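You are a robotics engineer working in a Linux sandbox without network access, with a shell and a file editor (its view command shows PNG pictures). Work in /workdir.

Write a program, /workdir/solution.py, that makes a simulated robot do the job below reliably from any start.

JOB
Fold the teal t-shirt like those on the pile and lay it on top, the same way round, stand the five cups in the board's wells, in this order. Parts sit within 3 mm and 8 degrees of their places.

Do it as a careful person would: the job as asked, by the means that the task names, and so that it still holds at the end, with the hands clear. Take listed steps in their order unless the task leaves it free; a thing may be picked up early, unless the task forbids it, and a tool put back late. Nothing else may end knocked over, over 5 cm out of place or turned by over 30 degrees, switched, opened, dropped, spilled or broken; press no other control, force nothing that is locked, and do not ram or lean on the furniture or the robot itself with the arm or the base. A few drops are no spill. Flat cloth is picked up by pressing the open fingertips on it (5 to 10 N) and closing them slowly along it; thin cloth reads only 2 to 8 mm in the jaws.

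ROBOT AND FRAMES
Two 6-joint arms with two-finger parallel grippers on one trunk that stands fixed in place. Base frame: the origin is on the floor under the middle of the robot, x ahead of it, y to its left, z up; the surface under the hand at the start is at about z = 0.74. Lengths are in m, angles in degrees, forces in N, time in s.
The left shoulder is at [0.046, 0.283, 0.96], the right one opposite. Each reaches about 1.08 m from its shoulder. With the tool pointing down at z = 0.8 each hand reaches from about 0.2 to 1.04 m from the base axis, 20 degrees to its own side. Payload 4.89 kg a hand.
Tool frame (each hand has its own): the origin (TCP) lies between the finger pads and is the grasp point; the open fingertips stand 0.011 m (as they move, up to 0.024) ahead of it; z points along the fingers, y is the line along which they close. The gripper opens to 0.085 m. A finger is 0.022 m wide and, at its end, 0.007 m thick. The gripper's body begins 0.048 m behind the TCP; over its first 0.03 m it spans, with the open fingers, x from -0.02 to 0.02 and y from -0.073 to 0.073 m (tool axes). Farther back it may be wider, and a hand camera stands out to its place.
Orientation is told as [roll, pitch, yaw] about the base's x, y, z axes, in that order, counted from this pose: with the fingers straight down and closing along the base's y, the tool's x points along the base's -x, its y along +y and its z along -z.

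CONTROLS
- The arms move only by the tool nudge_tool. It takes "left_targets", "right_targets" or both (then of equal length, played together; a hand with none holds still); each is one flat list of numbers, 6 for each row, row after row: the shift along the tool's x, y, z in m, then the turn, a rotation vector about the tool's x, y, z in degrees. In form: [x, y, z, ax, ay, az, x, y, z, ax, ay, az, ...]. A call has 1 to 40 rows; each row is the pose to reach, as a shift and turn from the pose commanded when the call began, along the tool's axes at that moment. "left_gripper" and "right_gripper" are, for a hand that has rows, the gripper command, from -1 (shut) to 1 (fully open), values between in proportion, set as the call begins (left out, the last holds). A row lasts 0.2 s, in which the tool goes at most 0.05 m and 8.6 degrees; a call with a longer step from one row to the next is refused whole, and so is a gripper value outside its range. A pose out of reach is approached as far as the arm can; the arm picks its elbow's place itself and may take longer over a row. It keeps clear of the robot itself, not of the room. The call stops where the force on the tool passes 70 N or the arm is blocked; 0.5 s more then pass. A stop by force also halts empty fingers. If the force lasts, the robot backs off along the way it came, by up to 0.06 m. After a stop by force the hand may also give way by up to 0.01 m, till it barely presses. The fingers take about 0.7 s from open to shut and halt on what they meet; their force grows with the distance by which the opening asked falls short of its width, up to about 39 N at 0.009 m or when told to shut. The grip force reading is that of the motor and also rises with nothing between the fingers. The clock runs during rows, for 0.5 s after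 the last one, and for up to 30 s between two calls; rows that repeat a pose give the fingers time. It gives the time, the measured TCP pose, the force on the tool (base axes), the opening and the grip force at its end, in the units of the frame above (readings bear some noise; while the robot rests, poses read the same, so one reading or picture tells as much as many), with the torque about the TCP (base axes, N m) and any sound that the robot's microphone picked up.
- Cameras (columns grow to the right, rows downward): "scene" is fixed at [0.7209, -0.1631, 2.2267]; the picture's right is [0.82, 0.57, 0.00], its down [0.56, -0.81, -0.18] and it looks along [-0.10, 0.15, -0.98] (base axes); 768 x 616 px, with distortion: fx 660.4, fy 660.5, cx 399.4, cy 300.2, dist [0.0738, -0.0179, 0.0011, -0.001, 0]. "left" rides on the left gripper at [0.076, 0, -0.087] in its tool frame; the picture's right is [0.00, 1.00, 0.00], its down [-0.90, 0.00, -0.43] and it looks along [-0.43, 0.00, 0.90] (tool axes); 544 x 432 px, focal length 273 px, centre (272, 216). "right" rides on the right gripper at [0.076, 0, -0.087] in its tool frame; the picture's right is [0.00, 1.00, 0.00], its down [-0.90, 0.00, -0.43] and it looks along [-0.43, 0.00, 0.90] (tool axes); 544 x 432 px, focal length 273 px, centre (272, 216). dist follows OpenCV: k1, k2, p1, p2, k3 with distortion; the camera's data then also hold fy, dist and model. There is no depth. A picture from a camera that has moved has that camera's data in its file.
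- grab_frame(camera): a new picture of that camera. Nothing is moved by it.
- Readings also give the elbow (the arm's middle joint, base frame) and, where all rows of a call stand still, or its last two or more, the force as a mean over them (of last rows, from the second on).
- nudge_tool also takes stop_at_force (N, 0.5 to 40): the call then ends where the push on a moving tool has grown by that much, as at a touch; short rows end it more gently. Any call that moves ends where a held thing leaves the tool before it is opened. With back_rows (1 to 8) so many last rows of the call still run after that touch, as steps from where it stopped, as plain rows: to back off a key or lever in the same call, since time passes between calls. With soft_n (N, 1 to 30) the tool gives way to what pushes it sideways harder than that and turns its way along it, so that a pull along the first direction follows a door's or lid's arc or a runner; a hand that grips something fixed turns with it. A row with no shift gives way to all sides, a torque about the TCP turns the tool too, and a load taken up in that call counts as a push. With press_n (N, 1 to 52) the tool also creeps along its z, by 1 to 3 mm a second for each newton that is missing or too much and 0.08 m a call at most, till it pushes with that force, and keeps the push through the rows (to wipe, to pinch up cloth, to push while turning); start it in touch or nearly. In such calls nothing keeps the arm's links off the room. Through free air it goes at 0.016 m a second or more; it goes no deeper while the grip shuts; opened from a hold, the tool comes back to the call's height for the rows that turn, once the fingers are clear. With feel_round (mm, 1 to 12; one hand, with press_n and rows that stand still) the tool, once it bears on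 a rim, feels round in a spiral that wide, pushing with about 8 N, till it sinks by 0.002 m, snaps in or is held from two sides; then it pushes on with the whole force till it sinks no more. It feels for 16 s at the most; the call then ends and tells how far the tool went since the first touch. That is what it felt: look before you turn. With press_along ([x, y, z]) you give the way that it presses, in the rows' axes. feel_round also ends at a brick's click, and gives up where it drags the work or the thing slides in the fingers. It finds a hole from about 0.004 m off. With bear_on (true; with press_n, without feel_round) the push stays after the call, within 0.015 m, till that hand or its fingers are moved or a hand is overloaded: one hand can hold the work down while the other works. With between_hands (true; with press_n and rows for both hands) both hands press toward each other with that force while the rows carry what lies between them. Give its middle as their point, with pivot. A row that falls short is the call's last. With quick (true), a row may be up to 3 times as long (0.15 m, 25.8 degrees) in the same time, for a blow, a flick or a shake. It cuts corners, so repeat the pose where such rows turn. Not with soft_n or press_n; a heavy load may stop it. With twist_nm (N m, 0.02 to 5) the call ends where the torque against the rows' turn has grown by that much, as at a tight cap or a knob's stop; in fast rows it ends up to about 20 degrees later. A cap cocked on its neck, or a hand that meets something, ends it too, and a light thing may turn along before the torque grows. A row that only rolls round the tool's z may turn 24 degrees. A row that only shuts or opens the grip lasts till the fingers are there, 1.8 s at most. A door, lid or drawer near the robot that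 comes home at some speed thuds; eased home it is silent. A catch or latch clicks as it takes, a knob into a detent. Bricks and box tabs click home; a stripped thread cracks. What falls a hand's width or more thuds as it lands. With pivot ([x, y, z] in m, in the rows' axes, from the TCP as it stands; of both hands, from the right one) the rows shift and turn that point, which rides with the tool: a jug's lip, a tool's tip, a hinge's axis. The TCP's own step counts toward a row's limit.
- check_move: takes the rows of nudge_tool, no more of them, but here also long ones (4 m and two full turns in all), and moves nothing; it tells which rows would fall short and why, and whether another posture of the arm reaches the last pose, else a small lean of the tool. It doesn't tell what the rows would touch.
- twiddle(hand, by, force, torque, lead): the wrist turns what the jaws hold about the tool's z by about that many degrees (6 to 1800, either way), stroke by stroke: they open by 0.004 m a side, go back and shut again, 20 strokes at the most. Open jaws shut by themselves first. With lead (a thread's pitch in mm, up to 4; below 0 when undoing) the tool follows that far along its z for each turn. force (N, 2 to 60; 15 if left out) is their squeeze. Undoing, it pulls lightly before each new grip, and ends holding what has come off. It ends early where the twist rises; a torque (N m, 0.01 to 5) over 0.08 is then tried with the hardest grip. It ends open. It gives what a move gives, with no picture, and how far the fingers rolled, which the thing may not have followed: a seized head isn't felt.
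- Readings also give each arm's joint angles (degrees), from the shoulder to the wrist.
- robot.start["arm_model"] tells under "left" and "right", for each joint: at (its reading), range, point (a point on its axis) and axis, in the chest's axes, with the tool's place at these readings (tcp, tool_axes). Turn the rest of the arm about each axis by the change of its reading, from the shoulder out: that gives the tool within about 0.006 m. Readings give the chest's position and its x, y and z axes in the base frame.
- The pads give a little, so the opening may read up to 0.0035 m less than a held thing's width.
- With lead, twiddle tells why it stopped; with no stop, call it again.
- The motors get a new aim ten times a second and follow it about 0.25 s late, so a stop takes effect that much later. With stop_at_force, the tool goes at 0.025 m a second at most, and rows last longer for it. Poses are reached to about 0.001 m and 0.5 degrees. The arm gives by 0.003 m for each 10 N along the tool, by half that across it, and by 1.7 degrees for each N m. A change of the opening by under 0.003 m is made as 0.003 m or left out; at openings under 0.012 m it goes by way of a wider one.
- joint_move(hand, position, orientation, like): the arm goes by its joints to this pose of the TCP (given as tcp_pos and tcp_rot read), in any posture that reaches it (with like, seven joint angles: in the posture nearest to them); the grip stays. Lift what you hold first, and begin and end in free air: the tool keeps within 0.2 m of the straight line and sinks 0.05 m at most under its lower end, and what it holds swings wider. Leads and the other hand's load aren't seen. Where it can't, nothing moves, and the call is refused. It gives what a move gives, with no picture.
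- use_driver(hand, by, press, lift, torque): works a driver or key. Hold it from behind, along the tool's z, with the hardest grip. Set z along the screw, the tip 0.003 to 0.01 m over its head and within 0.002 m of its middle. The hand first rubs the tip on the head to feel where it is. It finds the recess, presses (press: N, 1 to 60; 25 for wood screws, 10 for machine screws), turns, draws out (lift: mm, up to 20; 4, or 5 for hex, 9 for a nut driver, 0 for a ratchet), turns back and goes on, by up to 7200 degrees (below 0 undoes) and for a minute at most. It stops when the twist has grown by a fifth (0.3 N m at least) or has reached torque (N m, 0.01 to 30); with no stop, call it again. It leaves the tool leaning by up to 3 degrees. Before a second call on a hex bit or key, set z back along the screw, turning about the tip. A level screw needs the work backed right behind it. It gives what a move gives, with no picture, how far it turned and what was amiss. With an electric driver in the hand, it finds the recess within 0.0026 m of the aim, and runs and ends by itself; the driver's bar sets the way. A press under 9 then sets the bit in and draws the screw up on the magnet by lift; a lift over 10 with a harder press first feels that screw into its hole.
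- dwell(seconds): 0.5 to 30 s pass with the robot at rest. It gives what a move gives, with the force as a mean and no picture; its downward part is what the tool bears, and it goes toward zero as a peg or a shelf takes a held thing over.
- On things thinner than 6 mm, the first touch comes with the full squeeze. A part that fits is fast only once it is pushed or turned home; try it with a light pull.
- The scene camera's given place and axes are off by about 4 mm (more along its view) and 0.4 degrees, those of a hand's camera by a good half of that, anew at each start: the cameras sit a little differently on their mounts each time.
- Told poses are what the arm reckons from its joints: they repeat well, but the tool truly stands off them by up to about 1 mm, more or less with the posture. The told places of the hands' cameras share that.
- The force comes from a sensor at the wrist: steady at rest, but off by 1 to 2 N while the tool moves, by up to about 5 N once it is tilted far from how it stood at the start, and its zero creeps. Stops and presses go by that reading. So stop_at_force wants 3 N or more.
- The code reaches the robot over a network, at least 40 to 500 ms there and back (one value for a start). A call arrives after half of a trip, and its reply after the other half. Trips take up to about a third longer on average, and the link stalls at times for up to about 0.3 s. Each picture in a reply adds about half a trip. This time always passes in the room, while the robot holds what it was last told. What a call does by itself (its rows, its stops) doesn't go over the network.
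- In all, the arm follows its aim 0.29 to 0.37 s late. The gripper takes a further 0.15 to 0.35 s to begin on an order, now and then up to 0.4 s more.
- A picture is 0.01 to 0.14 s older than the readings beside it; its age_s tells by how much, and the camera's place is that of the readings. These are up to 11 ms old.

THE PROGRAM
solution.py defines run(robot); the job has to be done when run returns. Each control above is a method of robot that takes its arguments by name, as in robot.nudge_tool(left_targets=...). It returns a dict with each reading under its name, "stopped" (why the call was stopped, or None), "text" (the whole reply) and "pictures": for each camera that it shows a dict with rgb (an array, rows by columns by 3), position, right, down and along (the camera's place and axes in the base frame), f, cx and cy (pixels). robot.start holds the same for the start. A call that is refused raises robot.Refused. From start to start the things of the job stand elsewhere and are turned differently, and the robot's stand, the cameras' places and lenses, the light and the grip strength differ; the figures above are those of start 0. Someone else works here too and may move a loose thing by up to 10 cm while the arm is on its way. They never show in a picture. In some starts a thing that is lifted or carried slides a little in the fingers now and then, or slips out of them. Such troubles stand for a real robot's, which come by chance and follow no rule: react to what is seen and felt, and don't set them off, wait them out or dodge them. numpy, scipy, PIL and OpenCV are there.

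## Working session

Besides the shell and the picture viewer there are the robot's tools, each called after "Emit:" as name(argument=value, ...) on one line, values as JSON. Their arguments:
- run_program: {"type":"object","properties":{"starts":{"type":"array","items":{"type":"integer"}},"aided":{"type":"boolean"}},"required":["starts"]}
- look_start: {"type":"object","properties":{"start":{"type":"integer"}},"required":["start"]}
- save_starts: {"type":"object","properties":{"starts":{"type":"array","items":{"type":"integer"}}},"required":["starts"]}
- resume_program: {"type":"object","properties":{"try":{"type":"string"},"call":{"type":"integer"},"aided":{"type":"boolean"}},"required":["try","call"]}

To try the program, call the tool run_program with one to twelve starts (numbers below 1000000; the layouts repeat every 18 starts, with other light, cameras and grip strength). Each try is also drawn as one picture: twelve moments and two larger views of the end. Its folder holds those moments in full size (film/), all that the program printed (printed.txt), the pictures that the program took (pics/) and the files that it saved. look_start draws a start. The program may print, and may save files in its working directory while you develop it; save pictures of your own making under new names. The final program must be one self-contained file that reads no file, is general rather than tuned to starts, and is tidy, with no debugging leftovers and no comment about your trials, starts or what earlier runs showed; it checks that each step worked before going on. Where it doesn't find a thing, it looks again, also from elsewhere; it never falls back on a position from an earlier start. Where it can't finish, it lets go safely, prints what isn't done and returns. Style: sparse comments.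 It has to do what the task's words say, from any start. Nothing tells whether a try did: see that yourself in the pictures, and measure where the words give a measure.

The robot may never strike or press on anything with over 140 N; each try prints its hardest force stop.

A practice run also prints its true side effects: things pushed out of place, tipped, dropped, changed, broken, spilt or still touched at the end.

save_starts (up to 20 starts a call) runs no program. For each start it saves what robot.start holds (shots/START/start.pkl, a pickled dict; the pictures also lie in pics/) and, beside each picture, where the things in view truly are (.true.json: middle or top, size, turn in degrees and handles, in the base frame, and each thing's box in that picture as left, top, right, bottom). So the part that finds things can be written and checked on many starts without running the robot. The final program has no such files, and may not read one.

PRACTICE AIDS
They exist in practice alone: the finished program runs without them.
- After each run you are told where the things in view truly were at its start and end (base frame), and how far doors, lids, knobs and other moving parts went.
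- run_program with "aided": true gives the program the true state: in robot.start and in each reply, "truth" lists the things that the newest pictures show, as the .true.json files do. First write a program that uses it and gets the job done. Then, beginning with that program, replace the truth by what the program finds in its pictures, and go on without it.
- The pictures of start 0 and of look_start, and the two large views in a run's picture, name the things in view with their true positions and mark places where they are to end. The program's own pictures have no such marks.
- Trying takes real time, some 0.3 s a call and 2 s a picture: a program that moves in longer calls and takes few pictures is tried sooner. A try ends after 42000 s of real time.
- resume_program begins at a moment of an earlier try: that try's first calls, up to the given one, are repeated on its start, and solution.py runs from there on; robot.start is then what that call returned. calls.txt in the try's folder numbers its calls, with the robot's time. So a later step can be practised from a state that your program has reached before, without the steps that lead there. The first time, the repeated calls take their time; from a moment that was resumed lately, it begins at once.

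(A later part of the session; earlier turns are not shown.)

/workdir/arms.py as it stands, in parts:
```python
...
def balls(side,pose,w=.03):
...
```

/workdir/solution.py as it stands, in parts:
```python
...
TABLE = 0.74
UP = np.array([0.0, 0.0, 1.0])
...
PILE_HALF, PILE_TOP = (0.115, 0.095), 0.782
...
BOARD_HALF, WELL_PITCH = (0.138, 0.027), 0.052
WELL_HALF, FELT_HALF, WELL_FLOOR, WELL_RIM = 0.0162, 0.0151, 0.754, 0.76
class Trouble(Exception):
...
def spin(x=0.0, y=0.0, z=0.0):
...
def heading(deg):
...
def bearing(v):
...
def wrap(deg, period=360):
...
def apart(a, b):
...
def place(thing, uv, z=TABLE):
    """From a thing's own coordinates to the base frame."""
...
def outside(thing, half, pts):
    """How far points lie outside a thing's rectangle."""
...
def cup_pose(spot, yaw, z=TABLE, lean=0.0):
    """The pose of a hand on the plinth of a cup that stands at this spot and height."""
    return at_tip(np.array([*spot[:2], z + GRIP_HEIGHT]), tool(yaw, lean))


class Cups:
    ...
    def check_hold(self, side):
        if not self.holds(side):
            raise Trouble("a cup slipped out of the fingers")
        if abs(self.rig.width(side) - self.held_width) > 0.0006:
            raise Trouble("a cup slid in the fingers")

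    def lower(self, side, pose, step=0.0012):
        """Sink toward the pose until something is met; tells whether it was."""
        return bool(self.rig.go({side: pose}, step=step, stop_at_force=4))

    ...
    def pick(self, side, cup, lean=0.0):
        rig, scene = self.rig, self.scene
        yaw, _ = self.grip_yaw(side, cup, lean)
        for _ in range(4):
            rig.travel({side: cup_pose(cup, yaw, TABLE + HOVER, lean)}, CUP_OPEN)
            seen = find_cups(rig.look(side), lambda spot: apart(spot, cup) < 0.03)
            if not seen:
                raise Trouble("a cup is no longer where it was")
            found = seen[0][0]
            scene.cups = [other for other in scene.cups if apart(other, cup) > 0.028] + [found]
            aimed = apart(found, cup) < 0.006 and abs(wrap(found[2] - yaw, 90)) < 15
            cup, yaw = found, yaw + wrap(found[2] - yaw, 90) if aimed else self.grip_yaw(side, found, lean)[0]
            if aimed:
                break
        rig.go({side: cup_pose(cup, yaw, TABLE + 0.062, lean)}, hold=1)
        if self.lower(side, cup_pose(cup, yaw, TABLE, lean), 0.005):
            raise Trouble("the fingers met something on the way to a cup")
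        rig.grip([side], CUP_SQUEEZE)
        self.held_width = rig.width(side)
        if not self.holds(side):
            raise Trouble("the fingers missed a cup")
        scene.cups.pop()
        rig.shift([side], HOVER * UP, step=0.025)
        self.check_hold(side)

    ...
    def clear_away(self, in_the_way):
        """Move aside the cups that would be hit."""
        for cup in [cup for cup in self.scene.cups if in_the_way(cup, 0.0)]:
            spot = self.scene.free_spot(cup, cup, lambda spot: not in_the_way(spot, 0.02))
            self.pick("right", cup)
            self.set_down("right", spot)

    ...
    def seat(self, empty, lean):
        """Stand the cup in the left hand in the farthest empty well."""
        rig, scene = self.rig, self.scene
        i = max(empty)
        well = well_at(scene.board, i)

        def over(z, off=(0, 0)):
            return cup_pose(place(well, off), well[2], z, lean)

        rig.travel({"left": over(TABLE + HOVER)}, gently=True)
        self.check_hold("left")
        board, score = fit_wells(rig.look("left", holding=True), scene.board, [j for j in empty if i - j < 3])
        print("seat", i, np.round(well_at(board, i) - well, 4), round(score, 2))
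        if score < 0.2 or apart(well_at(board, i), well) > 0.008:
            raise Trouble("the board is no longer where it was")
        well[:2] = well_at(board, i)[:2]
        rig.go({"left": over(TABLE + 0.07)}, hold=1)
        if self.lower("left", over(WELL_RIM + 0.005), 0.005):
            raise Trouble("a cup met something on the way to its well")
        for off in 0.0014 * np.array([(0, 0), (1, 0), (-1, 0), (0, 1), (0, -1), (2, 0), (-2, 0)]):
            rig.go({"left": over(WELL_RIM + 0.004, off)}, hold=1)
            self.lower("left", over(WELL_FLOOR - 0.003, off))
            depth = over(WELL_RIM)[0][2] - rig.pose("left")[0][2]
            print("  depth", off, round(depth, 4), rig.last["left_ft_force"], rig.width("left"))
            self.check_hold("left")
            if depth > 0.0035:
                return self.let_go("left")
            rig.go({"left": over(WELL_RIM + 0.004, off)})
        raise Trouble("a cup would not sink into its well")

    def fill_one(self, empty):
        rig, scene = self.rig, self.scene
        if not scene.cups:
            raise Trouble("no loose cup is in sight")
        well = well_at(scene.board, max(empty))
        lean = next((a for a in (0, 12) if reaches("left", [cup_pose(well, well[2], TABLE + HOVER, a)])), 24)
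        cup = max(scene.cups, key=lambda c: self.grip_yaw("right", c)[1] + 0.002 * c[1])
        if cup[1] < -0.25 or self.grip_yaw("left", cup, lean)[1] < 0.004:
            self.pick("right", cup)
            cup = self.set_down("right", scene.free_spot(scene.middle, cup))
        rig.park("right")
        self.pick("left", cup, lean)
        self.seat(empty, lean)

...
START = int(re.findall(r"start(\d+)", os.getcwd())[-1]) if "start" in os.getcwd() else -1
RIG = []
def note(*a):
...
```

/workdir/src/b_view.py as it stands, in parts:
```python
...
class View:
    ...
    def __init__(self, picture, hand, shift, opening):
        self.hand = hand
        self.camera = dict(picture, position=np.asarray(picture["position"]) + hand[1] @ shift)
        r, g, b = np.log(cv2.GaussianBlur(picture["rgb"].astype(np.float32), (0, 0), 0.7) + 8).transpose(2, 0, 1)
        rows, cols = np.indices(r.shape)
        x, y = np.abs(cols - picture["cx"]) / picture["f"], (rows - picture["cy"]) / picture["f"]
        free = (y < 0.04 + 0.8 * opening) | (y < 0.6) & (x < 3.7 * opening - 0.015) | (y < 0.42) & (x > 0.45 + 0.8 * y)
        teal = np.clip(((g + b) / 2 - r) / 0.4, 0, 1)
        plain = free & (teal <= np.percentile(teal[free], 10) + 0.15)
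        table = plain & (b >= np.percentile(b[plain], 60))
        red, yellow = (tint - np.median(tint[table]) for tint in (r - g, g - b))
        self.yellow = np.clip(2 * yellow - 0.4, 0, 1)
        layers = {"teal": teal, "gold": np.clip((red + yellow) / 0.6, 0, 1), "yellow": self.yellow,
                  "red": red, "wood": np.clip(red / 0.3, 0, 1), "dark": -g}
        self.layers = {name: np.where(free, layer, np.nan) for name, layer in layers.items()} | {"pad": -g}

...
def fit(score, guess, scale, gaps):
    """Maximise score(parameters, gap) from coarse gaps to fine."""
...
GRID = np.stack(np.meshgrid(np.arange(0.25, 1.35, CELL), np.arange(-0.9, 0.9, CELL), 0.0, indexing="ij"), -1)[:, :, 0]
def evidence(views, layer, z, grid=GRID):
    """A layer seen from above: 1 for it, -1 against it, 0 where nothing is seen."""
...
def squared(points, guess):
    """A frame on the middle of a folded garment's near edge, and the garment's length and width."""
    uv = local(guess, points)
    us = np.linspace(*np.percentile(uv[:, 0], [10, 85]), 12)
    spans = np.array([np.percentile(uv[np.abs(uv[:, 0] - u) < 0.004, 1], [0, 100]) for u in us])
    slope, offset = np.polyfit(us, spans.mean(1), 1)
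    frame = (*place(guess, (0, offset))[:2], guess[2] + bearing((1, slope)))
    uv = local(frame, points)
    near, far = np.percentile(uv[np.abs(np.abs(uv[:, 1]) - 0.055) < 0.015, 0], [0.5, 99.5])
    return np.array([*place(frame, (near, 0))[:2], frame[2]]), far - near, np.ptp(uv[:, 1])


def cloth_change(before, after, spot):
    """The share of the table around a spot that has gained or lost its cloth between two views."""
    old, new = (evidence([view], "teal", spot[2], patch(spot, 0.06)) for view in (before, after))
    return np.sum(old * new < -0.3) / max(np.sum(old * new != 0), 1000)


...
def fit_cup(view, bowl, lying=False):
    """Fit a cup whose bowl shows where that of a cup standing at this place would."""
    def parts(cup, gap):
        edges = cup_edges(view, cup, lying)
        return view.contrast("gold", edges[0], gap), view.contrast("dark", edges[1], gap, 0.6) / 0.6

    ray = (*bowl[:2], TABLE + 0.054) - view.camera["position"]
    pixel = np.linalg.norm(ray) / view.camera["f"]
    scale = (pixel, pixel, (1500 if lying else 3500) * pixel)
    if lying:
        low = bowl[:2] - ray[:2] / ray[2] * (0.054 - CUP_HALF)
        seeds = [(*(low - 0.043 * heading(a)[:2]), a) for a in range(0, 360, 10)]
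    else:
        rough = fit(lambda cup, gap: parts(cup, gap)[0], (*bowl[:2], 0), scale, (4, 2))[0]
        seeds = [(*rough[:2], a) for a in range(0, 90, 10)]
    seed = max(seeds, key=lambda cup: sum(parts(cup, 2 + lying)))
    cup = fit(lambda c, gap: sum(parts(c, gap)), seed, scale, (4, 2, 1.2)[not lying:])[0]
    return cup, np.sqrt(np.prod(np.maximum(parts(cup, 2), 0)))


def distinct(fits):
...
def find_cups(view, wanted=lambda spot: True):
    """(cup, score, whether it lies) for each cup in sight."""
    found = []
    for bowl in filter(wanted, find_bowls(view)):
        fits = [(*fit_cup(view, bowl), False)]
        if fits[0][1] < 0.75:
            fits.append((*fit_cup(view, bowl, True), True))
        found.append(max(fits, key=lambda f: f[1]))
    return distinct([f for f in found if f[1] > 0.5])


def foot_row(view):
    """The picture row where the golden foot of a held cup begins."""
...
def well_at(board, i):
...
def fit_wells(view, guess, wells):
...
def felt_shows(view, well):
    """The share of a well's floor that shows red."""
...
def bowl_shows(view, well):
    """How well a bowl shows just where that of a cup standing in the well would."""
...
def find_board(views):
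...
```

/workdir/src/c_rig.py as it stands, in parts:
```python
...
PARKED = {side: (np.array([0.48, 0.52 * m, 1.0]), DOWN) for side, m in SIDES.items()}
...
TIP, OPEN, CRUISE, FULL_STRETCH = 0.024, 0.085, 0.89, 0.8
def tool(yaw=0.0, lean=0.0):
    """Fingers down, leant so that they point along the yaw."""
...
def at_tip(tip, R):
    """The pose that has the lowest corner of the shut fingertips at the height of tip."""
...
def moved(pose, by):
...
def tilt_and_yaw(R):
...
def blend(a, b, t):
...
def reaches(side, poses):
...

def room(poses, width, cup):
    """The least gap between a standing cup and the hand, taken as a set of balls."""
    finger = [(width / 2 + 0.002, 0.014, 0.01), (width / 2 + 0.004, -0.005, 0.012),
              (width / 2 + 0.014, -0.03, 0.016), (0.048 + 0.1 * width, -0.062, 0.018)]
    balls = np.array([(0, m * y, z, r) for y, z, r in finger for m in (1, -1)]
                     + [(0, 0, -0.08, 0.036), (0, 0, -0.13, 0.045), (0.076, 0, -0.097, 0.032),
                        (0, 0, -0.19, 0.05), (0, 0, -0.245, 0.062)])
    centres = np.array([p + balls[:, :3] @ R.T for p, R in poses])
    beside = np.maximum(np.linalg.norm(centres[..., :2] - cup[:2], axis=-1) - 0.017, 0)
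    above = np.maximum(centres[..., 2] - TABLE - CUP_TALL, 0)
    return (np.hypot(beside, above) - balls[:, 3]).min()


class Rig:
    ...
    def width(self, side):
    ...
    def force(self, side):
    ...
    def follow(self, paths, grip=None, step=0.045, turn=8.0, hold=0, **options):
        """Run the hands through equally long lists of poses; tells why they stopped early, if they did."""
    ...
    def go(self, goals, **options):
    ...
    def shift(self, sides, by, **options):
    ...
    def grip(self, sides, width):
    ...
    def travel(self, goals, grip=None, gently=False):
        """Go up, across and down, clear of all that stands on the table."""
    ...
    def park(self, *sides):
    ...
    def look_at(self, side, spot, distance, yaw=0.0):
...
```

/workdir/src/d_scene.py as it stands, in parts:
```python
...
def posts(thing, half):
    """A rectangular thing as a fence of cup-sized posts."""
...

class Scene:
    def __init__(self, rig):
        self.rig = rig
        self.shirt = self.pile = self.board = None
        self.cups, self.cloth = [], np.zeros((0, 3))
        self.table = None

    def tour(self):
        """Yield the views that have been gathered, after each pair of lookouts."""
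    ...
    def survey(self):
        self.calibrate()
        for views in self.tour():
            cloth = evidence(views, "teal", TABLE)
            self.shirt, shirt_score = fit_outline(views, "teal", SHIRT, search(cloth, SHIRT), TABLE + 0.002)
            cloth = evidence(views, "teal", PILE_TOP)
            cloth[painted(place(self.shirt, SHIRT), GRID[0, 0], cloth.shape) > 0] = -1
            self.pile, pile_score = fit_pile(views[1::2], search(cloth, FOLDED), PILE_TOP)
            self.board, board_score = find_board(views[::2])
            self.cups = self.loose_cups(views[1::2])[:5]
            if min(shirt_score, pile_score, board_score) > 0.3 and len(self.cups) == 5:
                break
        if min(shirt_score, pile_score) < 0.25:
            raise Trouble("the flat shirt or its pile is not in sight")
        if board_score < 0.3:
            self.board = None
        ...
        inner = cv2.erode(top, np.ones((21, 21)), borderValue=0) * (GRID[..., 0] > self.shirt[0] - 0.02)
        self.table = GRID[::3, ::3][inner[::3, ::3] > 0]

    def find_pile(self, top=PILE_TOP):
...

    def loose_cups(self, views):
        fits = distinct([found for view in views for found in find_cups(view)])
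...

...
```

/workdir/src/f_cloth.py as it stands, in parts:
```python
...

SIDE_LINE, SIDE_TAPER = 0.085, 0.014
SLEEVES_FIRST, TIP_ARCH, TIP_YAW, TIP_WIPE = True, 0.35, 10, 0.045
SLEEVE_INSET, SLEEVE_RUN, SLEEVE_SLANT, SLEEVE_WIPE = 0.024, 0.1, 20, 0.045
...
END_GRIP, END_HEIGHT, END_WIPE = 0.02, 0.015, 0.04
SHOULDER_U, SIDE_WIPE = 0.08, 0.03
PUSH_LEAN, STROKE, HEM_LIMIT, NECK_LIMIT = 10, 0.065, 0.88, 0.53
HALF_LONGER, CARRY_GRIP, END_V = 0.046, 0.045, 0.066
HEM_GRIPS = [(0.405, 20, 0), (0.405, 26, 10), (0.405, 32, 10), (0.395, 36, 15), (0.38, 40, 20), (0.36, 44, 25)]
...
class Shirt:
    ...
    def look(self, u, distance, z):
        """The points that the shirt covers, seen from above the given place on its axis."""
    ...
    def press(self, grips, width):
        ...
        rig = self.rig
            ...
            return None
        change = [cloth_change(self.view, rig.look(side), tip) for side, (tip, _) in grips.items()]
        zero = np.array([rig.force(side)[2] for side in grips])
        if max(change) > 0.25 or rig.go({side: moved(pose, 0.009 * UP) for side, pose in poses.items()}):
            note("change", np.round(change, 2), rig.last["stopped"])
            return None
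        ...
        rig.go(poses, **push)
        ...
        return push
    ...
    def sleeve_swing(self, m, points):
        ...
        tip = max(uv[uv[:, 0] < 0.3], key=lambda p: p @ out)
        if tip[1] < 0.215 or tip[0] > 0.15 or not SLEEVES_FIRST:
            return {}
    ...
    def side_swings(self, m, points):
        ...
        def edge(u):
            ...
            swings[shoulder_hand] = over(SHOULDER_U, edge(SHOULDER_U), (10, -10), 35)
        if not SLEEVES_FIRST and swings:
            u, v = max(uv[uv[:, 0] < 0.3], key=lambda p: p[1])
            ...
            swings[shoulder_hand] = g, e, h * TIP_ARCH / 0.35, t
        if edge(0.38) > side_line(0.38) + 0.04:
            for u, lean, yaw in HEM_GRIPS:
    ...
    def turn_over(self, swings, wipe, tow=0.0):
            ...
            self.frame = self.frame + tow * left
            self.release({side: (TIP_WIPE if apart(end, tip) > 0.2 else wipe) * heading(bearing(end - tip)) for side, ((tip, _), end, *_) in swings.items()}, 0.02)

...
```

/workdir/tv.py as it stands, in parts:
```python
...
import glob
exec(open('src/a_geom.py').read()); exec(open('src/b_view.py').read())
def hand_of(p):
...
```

```bash
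cd /workdir && cp src/e_cups.py dev/e_cups_v1.py && cat > src/e_cups.py <<'EOF'


# Cups. Each is (x, y, heading, whether it lies).

CUP_OPEN, CUP_SQUEEZE = 0.048, 0.02
GRIP_HEIGHT, LOW, HOVER, SUNK = 0.0045, 0.032, 0.085, 0.0035
WELL_TRIES = 0.0013 * np.array([(0, 0), (1, 0), (-1, 0), (0, 1), (0, -1), (2, 0), (-2, 0)])


def cup_pose(spot, yaw, z=TABLE, lean=0.0):
    """The pose of a hand on the plinth of a cup that stands at this spot and height."""
    return at_tip(np.array([*spot[:2], z + GRIP_HEIGHT]), tool(yaw, lean))


def well_lean(well):
    return next((lean for lean in (0, 12) if reaches("left", [cup_pose(well, well[2], TABLE + HOVER, lean)])), 24)


class Cups:
    def __init__(self, rig, scene):
        self.rig, self.scene = rig, scene
        self.grasps, self.missing = {}, 5

    def grip_yaw(self, side, cup, lean=0.0):
        """The room that the best way to take a plinth leaves, and that way."""
        ways, others = [(-1, 0)], self.scene.obstacles(cup)
        for yaw in wrap(cup[2] + np.arange(0, 360, 180 if cup[3] else 90)):
            poses = [cup_pose(cup, yaw, TABLE + up, lean) for up in (0, LOW, HOVER)]
            if abs(yaw) <= 135 and reaches(side, poses):
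                ways.append((min(0.012, room(poses, CUP_OPEN, others)) - 2e-5 * abs(yaw), yaw))
        return max(ways)

    def holds(self, side):
        return 0.0215 < self.rig.width(side) < 0.042

    def check_hold(self, side):
        if not self.holds(side):
            raise Trouble("a cup slipped out of the fingers")
        view, (width, row) = self.rig.look(side, holding=True), self.grasps[side]
        if abs(self.rig.width(side) - width) > 0.0006 or abs(foot_row(view) - row) > 2:
            note("slid", width, self.rig.width(side), row, foot_row(view))
            raise Trouble("a cup slid in the fingers")
        return view

    def lower(self, side, pose, step=0.0012):
        """Sink toward the pose until something is met; tells whether it was."""
        before = self.rig.force(side)[2]
        stopped = self.rig.go({side: pose}, step=step, stop_at_force=4)
        return bool(stopped) or self.rig.force(side)[2] - before > 3.5

    def let_go(self, side):
        self.grasps.pop(side, None)
        self.rig.grip([side], max(CUP_OPEN, self.rig.width(side) + 0.018))
        self.rig.shift([side], HOVER * UP)

    def take(self, side, pose):
        rig = self.rig
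        rig.go({side: moved(pose, 0.064 * UP)}, hold=1)
        if self.lower(side, pose, 0.005):
            raise Trouble("the fingers met something on the way to a cup")
        rig.grip([side], CUP_SQUEEZE)
        self.grasps[side] = rig.width(side), foot_row(rig.look(side, holding=True))
        if not self.holds(side) or rig.shift([side], LOW * UP, step=0.016):
            raise Trouble("the fingers did not keep a cup")

    def pick(self, side, cup, lean=0.0):
        """Aim at a cup from just above it and lift it; gives it as it was found."""
        rig, scene = self.rig, self.scene
        yaw = self.grip_yaw(side, cup, lean)[1]
        for _ in range(4):
            if rig.travel(PARKED | {side: cup_pose(cup, yaw, TABLE + HOVER, lean)}, CUP_OPEN):
                break
            seen = [fit[0] for fit in find_cups(rig.look(side), lambda spot: apart(spot, cup) < 0.035 + 0.05 * cup[3])]
            found = min(seen, key=lambda other: apart(other, cup), default=None)
            if found is None or found[3] != cup[3] or apart(found, cup) > 0.025:
                break
            scene.forget(cup)
            turn = wrap(found[2] - yaw, 180 if cup[3] else 90)
            if apart(found, cup) < 0.006 and abs(turn) < 15:
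                self.take(side, cup_pose(found, yaw + turn, TABLE, lean))
                return found
            cup, yaw = found, self.grip_yaw(side, found, lean)[1]
            scene.cups.append(cup)
        raise Trouble("a cup is no longer where it was")

    def carry(self, side, goal):
        """Take the held cup to a pose, low over the table where a way is clear."""
        rig, others = self.rig, self.scene.obstacles()
        start = rig.aim[side]
        wanted = min(0.012, room([start, goal], 0.03, others) - 0.001)
        detours = [moved(blend(start, goal, t), off * heading(bearing(goal[0] - start[0]) + 90))
                   for off in (0.05, -0.05, 0.1, -0.1, 0.16, -0.16) for t in (0.5, 0.85, 0.15, 1, 0)]
        for way in [[start, goal]] + [[start, via, goal] for via in detours if self.scene.on_table(via[0])]:
            poses = [blend(a, b, t) for a, b in zip(way, way[1:]) for t in np.linspace(0, 1, 30)]
            if room(poses, 0.03, others) > wanted and reaches(side, poses[::5]):
                stopped = rig.follow({side: way[1:]}, step=0.025, hold=1)
                break
        else:
            note("high carry")
            stopped = rig.travel({side: goal}, gently=True)
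        if stopped:
            raise Trouble("a cup was lost on its way")

    def set_down(self, side, spot, turn=0.0):
        """Put the held cup on the table, however far it hangs out of the fingers."""
        R = spin(z=turn) @ self.rig.aim[side][1]
        low, near, down = (at_tip(np.array([*spot[:2], TABLE + GRIP_HEIGHT + up]), R) for up in (LOW, 0.012, -0.004))
        self.carry(side, low)
        if not self.lower(side, near, 0.003):
            self.lower(side, down)
        self.let_go(side)

    def move(self, side, cup, spot):
        cup = self.pick(side, cup)
        self.set_down(side, spot)
        self.scene.cups.append(np.array([*spot, *cup[2:]]))
        return self.scene.cups[-1]

    def stand_up(self, side, cup):
        """Bring a fallen cup to the middle, take it aslant and turn it upright."""
        rig, scene = self.rig, self.scene

        def roomy(spot):
            poses = [cup_pose(spot, yaw, TABLE, 45) for yaw in (90, -90)]
            return reaches(side, poses) and room(poses, CUP_OPEN, scene.obstacles(cup)) > 0.015

        spot = scene.free_spot(scene.middle, cup, roomy)
        cup = self.pick(side, cup)
        yaw = tilt_and_yaw(rig.aim[side][1])[2]
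        across = np.copysign(90, yaw)
        self.set_down(side, spot, across - yaw)
        axis = heading(cup[2] + across - yaw)
        lean = -45 * np.sign(axis @ heading(across))
        tip = np.array([*spot, TABLE + 0.003])
        self.take(side, at_tip(tip + 0.0023 * axis, tool(across, lean)))
        rig.go({side: at_tip(tip + LOW * UP, tool(across, -lean))})
        self.set_down(side, spot)
        scene.cups.append(np.array([*spot, across, 0]))

    def put_down(self):
        """Free the hands of any cup."""
        for side in list(self.grasps):
            if self.holds(side):
                tip = self.rig.aim[side][0]
                try:
                    self.rig.shift([side], max(0, TABLE + TIP + GRIP_HEIGHT + LOW + 0.005 - tip[2]) * UP, step=0.01)
                    self.set_down(side, self.scene.free_spot(tip, None, lambda spot: reaches(side, [cup_pose(spot, 0, CRUISE)])))
                except Trouble:
                    self.let_go(side)
            else:
                self.let_go(side)

    def recover(self):
        self.put_down()
        self.scene.find_cups(self.missing)
        note("cups", np.round(self.scene.cups, 2).tolist())

    def clear_away(self, in_the_way):
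        """Move aside the cups that would be hit."""
        def free(spot):
            there = [part - cup[:2] + spot for part in footprint(cup)]
            return not any(in_the_way(part, 0.02) for part in there) and reaches("right", [cup_pose(spot, 0, CRUISE)])

        for _ in range(12):
            blocking = [cup for cup in self.scene.cups if any(in_the_way(part, 0.0) for part in footprint(cup))]
            if not blocking:
                return
            cup = max(blocking, key=lambda c: self.grip_yaw("right", c))
            try:
                self.move("right", cup, self.scene.free_spot(cup, cup, free))
            except Trouble as trouble:
                note(trouble, self.rig.width("right"), self.rig.last["stopped"])
                self.recover()
        raise Trouble("a cup stays in the way")

    def seat(self, cup, empty):
        """Sight the farthest empty well, then fetch the cup and stand it there."""
        rig, scene, i = self.rig, self.scene, max(empty)
        well = well_at(scene.board, i)
        lean = well_lean(well)

        def over(z, off=(0, 0)):
            return cup_pose(place(well, off), well[2], z, lean)

        rig.travel(PARKED | {"left": over(TABLE + HOVER)}, CUP_OPEN)
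        sighted = rig.look("left")
        board, score = fit_wells(sighted, scene.board, [j for j in empty if i - j < 3])
        if score < 0.2 or apart(well_at(board, i), well) > 0.008:
            raise Trouble("the board is no longer where it was")
        well[:2] = well_at(board, i)[:2]
        self.pick("left", cup, lean)
        self.carry("left", over(TABLE + LOW))
        gone = change(sighted, self.check_hold("left"), "wood", place(well, (0, 0), WELL_FLOOR))
        if gone > 0.1:
            note("gone", gone)
            raise Trouble("the board is no longer where it was")
        if self.lower("left", over(WELL_RIM + 0.003), 0.003):
            raise Trouble("a cup met something on the way to its well")
        for off in WELL_TRIES:
            rig.go({"left": over(WELL_RIM + 0.003, off)}, hold=1)
            missed = self.lower("left", over(WELL_RIM - SUNK, off))
            note("tap", i, missed, round(gone, 2), round(float(rig.force("left")[2]), 1), self.grasps["left"])
            if missed:
                rig.go({"left": over(WELL_RIM + 0.003, off)})
            self.check_hold("left")
            if not missed:
                return self.let_go("left")
        raise Trouble("a cup would not sink into its well")

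    def take_back(self, i):
        """Take a cup that sits badly off its well and stand it on the table."""
        well = well_at(self.scene.board, i)
        pose = cup_pose(well, well[2], WELL_RIM - 0.003, well_lean(well))
        self.rig.travel(PARKED | {"left": moved(pose, HOVER * UP)}, 0.062)
        self.take("left", pose)
        self.recover()

    def fill_one(self, empty):
        scene = self.scene
        if not scene.cups:
            raise Trouble("no loose cup is in sight")
        rooms = {(side, k): self.grip_yaw(side, cup)[0] + 0.002 * cup[1] + (side == "left") * (0.004 - (cup[1] < -0.25))
                 for side in SIDES for k, cup in enumerate(scene.cups)}
        side, k = max(rooms, key=rooms.get)
        cup = scene.cups[k]
        if cup[3]:
            return self.stand_up(side, cup)
        if side == "right" or self.grip_yaw("left", cup, well_lean(well_at(scene.board, max(empty))))[0] < 0.002:
            cup = self.move(side, cup, scene.free_spot(scene.middle, cup, lambda spot: all(
                reaches(hand, [cup_pose(spot, 0, CRUISE)]) for hand in SIDES)))
        self.seat(cup, empty)

    def fill_wells(self):
        for _ in range(20):
            try:
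                empty, amiss = self.scene.read_board()
                self.missing = len(empty)
                if amiss:
                    note("amiss", amiss)
                    self.take_back(amiss[0])
                elif empty:
                    self.fill_one(empty)
                else:
                    return
            except Trouble as trouble:
                note(trouble, self.rig.width("left"), self.rig.width("right"), self.rig.last["stopped"])
                self.recover()
        raise Trouble("not every well holds a cup")
EOF
cat > src/g_main.py <<'EOF'


def run(robot):
    rig = Rig(robot)
    scene = Scene(rig)
    cups = Cups(rig, scene)
    try:
        scene.survey()
    except (Trouble, robot.Refused) as trouble:
        print(f"The shirt is not folded and the cups are not placed: {trouble}.")
        return
    for step, work in (("folding the shirt onto the pile", Shirt(rig, scene, cups).fold),
                       ("standing the cups in the wells", cups.fill_wells)):
        try:
            work()
        except (Trouble, robot.Refused) as trouble:
            print(f"Not done: {step}; {trouble}.")
            cups.put_down()
            rig.grip(SIDES, CUP_OPEN)
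    rig.park(*SIDES)
EOF
python3 - <<'EOF'
s=open('src/b_view.py').read()
s=s.replace("free = (y < 0.04 + 0.8 * opening)","free = (y < 0.015 + 1.1 * opening)")
s=s.replace('''def cloth_change(before, after, spot):
    """The share of the table around a spot that has gained or lost its cloth between two views."""
    old, new = (evidence([view], "teal", spot[2]''','''def change(before, after, layer, spot):
    """The share of the table around a spot that has gained or lost a colour between two views."""
    old, new = (evidence([view], layer, spot[2]''')
s=s.replace('''    return cup, np.sqrt(np.prod(''','''    return np.append(cup, lying), np.sqrt(np.prod(''')
s=s.replace('''    """(cup, score, whether it lies) for each cup in sight."""''','''    """(cup, score) for each cup in sight."""''')
s=s.replace('''fits = [(*fit_cup(view, bowl), False)]''','''fits = [fit_cup(view, bowl)]''').replace('''fits.append((*fit_cup(view, bowl, True), True))''','''fits.append(fit_cup(view, bowl, True))''')
open('src/b_view.py','w').write(s)

s=open('src/c_rig.py').read()
s=s.replace('''def room(poses, width, cup):
    """The least gap between a standing cup and the hand, taken as a set of balls."""''','''def room(poses, width, cups):
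    """The least gap between standing cups and the hand, taken as a set of balls."""''')
s=s.replace('''    centres = np.array([p + balls[:, :3] @ R.T for p, R in poses])
    beside = np.maximum(np.linalg.norm(centres[..., :2] - cup[:2], axis=-1) - 0.017, 0)
''','''    centres = np.array([p + balls[:, :3] @ R.T for p, R in poses])
    beside = np.maximum(np.linalg.norm(centres[..., None, :2] - cups, axis=-1).min(-1) - 0.017, 0)
''')
open('src/c_rig.py','w').write(s)

s=open('src/d_scene.py').read()
s=s.replace('''class Scene:''','''def footprint(cup):
    return [cup[:2]] + [place(cup, (0.04, 0))[:2]] * int(cup[3])


class Scene:''')
s=s.replace('''        self.shirt = self.pile = self.board = None
        self.cups, self.cloth = [], np.zeros((0, 3))
        self.table = None
''','''        self.shirt = self.pile = self.board = self.table = self.middle = None
        self.cups, self.seated, self.cloth = [], [], np.zeros((0, 3))
''')
s=s.replace('''        self.table = GRID[::3, ::3][inner[::3, ::3] > 0]
''','''        self.table = GRID[::3, ::3, :2][inner[::3, ::3] > 0]
        self.middle = np.array([self.shirt[0] + 0.05, -0.04])
''')
a=s.index("    def loose_cups")
s=s[:a]+'''    def read_board(self):
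        """Look at the board; gives the wells that are empty and those that neither are empty nor hold a cup upright."""
        for _ in range(4):
            if self.board is None:
                self.board = next((board for board, score in map(find_board, self.tour()) if score > 0.3), None)
            if self.board is None:
                break
            view = self.rig.look_at("left", self.board, 0.3, wrap(self.board[2] + 90, 180))
            known, (board, score) = self.board, find_board([view])
            board[2] = known[2] + wrap(board[2] - known[2], 180)
            self.board = board if score > 0.3 else None
            if score > 0.3 and apart(board, known) < 0.03:
                empty = [i for i in range(5) if felt_shows(view, well_at(board, i)) > 0.7]
                if len(empty) > 1:
                    self.board = fit_wells(view, board, empty)[0]
                wells = {i: well_at(self.board, i) for i in range(5) if i not in empty}
                self.seated = [well[:2] for well in wells.values()]
                note("board", empty, [round(float(bowl_shows(view, well)), 2) for well in wells.values()])
                return empty, [i for i, well in wells.items() if bowl_shows(view, well) < 0.12]
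        raise Trouble("the board is not in sight")

    def loose_cups(self, views):
        fits = distinct([found for view in views for found in find_cups(view)])
        return [cup for cup, _ in fits if outside(self.pile, PILE_HALF, cup) > 0.005
                and (self.board is None or outside(self.board, BOARD_HALF, cup) > 0.005)]

    def find_cups(self, count):
        for views in self.tour():
            self.cups = self.loose_cups(views)
            if len(self.cups) >= count:
                break

    def forget(self, cup):
        self.cups = [other for other in self.cups if apart(other, cup) > 0.02]

    def obstacles(self, but=None):
        """Where things stand up from the table, as cup-sized posts."""
        cups = [part for cup in self.cups if but is None or apart(cup, but) > 0.02 for part in footprint(cup)]
        return np.array(cups + self.seated + posts(self.pile, PILE_HALF))

    def on_table(self, spot):
        return np.linalg.norm(self.table - spot[:2], axis=1).min() < 0.02

    def free_spot(self, wish, cup, allowed):
        """The nearest place to the wish that leaves room for a hand around a cup."""
        others = np.vstack([self.obstacles(cup), self.cloth[::40, :2]] + ([] if self.board is None else posts(self.board, BOARD_HALF)))
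        for spot in self.table[np.argsort(np.linalg.norm(self.table - wish[:2], axis=1))]:
            if np.linalg.norm(others - spot, axis=1).min() > 0.075 and outside(self.pile, PILE_HALF, spot) and allowed(spot):
                return spot
        raise Trouble("there is no free place for a cup")
'''
open('src/d_scene.py','w').write(s)

s=open('src/f_cloth.py').read()
s=s.replace('change = [cloth_change(self.view, rig.look(side), tip) for side, (tip, _) in grips.items()]','changes = [change(self.view, rig.look(side), "teal", tip) for side, (tip, _) in grips.items()]').replace("max(change)","max(changes)").replace("np.round(change, 2)","np.round(changes, 2)")
s=s.replace("SIDE_LINE, SIDE_TAPER = 0.085, 0.014\nSLEEVES_FIRST, TIP_ARCH, TIP_YAW, TIP_WIPE = True, 0.35, 10, 0.045","SIDE_LINE, SIDE_TAPER = 0.078, 0.004")
s=s.replace(" or not SLEEVES_FIRST","").replace("(TIP_WIPE if apart(end, tip) > 0.2 else wipe)","wipe")
a=s.index("        if not SLEEVES_FIRST and swings"); b=s.index("        if edge(0.38) > side_line")
s=s[:a]+s[b:]
s=s.replace("SHOULDER_U, SIDE_WIPE = 0.08, 0.03","SHOULDER_U, SIDE_WIPE = 0.08, 0.04").replace("HALF_LONGER, CARRY_GRIP, END_V = 0.046, 0.045, 0.066","HALF_LONGER, CARRY_GRIP, END_V = 0.042, 0.045, 0.06")
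open('src/f_cloth.py','w').write(s)
s=open('src/b_view.py').read()
s=s.replace('''    us = np.linspace(*np.percentile(uv[:, 0], [10, 85]), 12)
    spans = np.array([np.percentile(uv[np.abs(uv[:, 0] - u) < 0.004, 1], [0, 100]) for u in us])
''','''    us = uv[:, 0].min() + np.ptp(uv[:, 0]) * np.array([0.1, 0.14, 0.18, 0.22, 0.26, 0.84, 0.87, 0.9])
    spans = np.array([np.percentile(uv[np.abs(uv[:, 0] - u) < 0.004, 1], [0, 100]) for u in us])
''')
open('src/b_view.py','w').write(s)
EOF
cat > dev/t_cups.py <<'EOF'

TOPPLE = {}
def run(robot):
    rig = Rig(robot); RIG.append(rig)
    scene = Scene(rig)
    scene.survey()
    cups = Cups(rig, scene)
    # the flat shirt stays: hand over in front of its hem is impossible, so use the strip beside it
    scene.middle = scene.shirt[:2] + (0.3, -0.0)
    try:
        if START in TOPPLE:
            c = max(scene.cups, key=lambda c: cups.grip_yaw("right", c))
            cups.pick("right", c); rig.go({"right": (rig.aim["right"][0] + 0.01 * UP, tool(tilt_and_yaw(rig.aim["right"][1])[2], 40))})
            cups.let_go("right"); cups.recover()
        cups.fill_wells()
    except Trouble as t:
        note("TROUBLE", t)
EOF
cat dev/t_cups.py >/dev/null; grep -n "middle" runs/019_start36/solution.py | head
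```

```text
205:    middles, normals, _ = border(place(guess, outline)[:, :2], 1)
206:    drops = [(np.sum((v.camera["position"][:2] - middles) * normals, 1) > 0) * (z - TABLE) for v in views]
240:    middles, out, _ = border(bowl, 1)
241:    clear = (px @ out.T - np.sum(middles * out, 1)).max(1)
694:            cup = self.set_down("right", scene.free_spot(scene.middle, cup))
705:                self.set_down(side, scene.free_spot(scene.middle, None))
734:    scene.middle = scene.shirt[:2] + (-0.015, 0.17)
```

```bash
cd /workdir && ls && wc -l src/*.py dev/*.py
```

```text
__pycache__
arms.py
dev
lay.py
mk.sh
mks.sh
mont.py
off.py
pics
rep.py
rep2.py
runs
shots
solution.py
src
start0
t1.py
t10.py
t11.py
t12.py
t13.py
t14.py
t15.py
t16.py
t2.py
t3.py
t4.py
t5.py
t6.py
t7.py
t8.py
t9.py
top.py
tv.py
v
    83 src/a_geom.py
   285 src/b_view.py
   161 src/c_rig.py
   128 src/d_scene.py
   248 src/e_cups.py
   330 src/f_cloth.py
    20 src/g_main.py
    93 dev/base.py
    12 dev/cam.py
    28 dev/e1.py
    32 dev/e10.py
    44 dev/e2.py
    40 dev/e3.py
    23 dev/e4.py
    31 dev/e5.py
    22 dev/e6.py
    20 dev/e7.py
    32 dev/e8.py
    27 dev/e9.py
   176 dev/e_cups_v1.py
   284 dev/f_cloth_v1.py
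    19 dev/g1.py
    23 dev/kin.py
    22 dev/note.py
    30 dev/s1.py
    24 dev/t_cloth.py
    17 dev/t_cups.py
     2 dev/t_reach.py
     2 dev/var.py
    17 dev/x.py
    22 dev/x2.py
  2297 total
```

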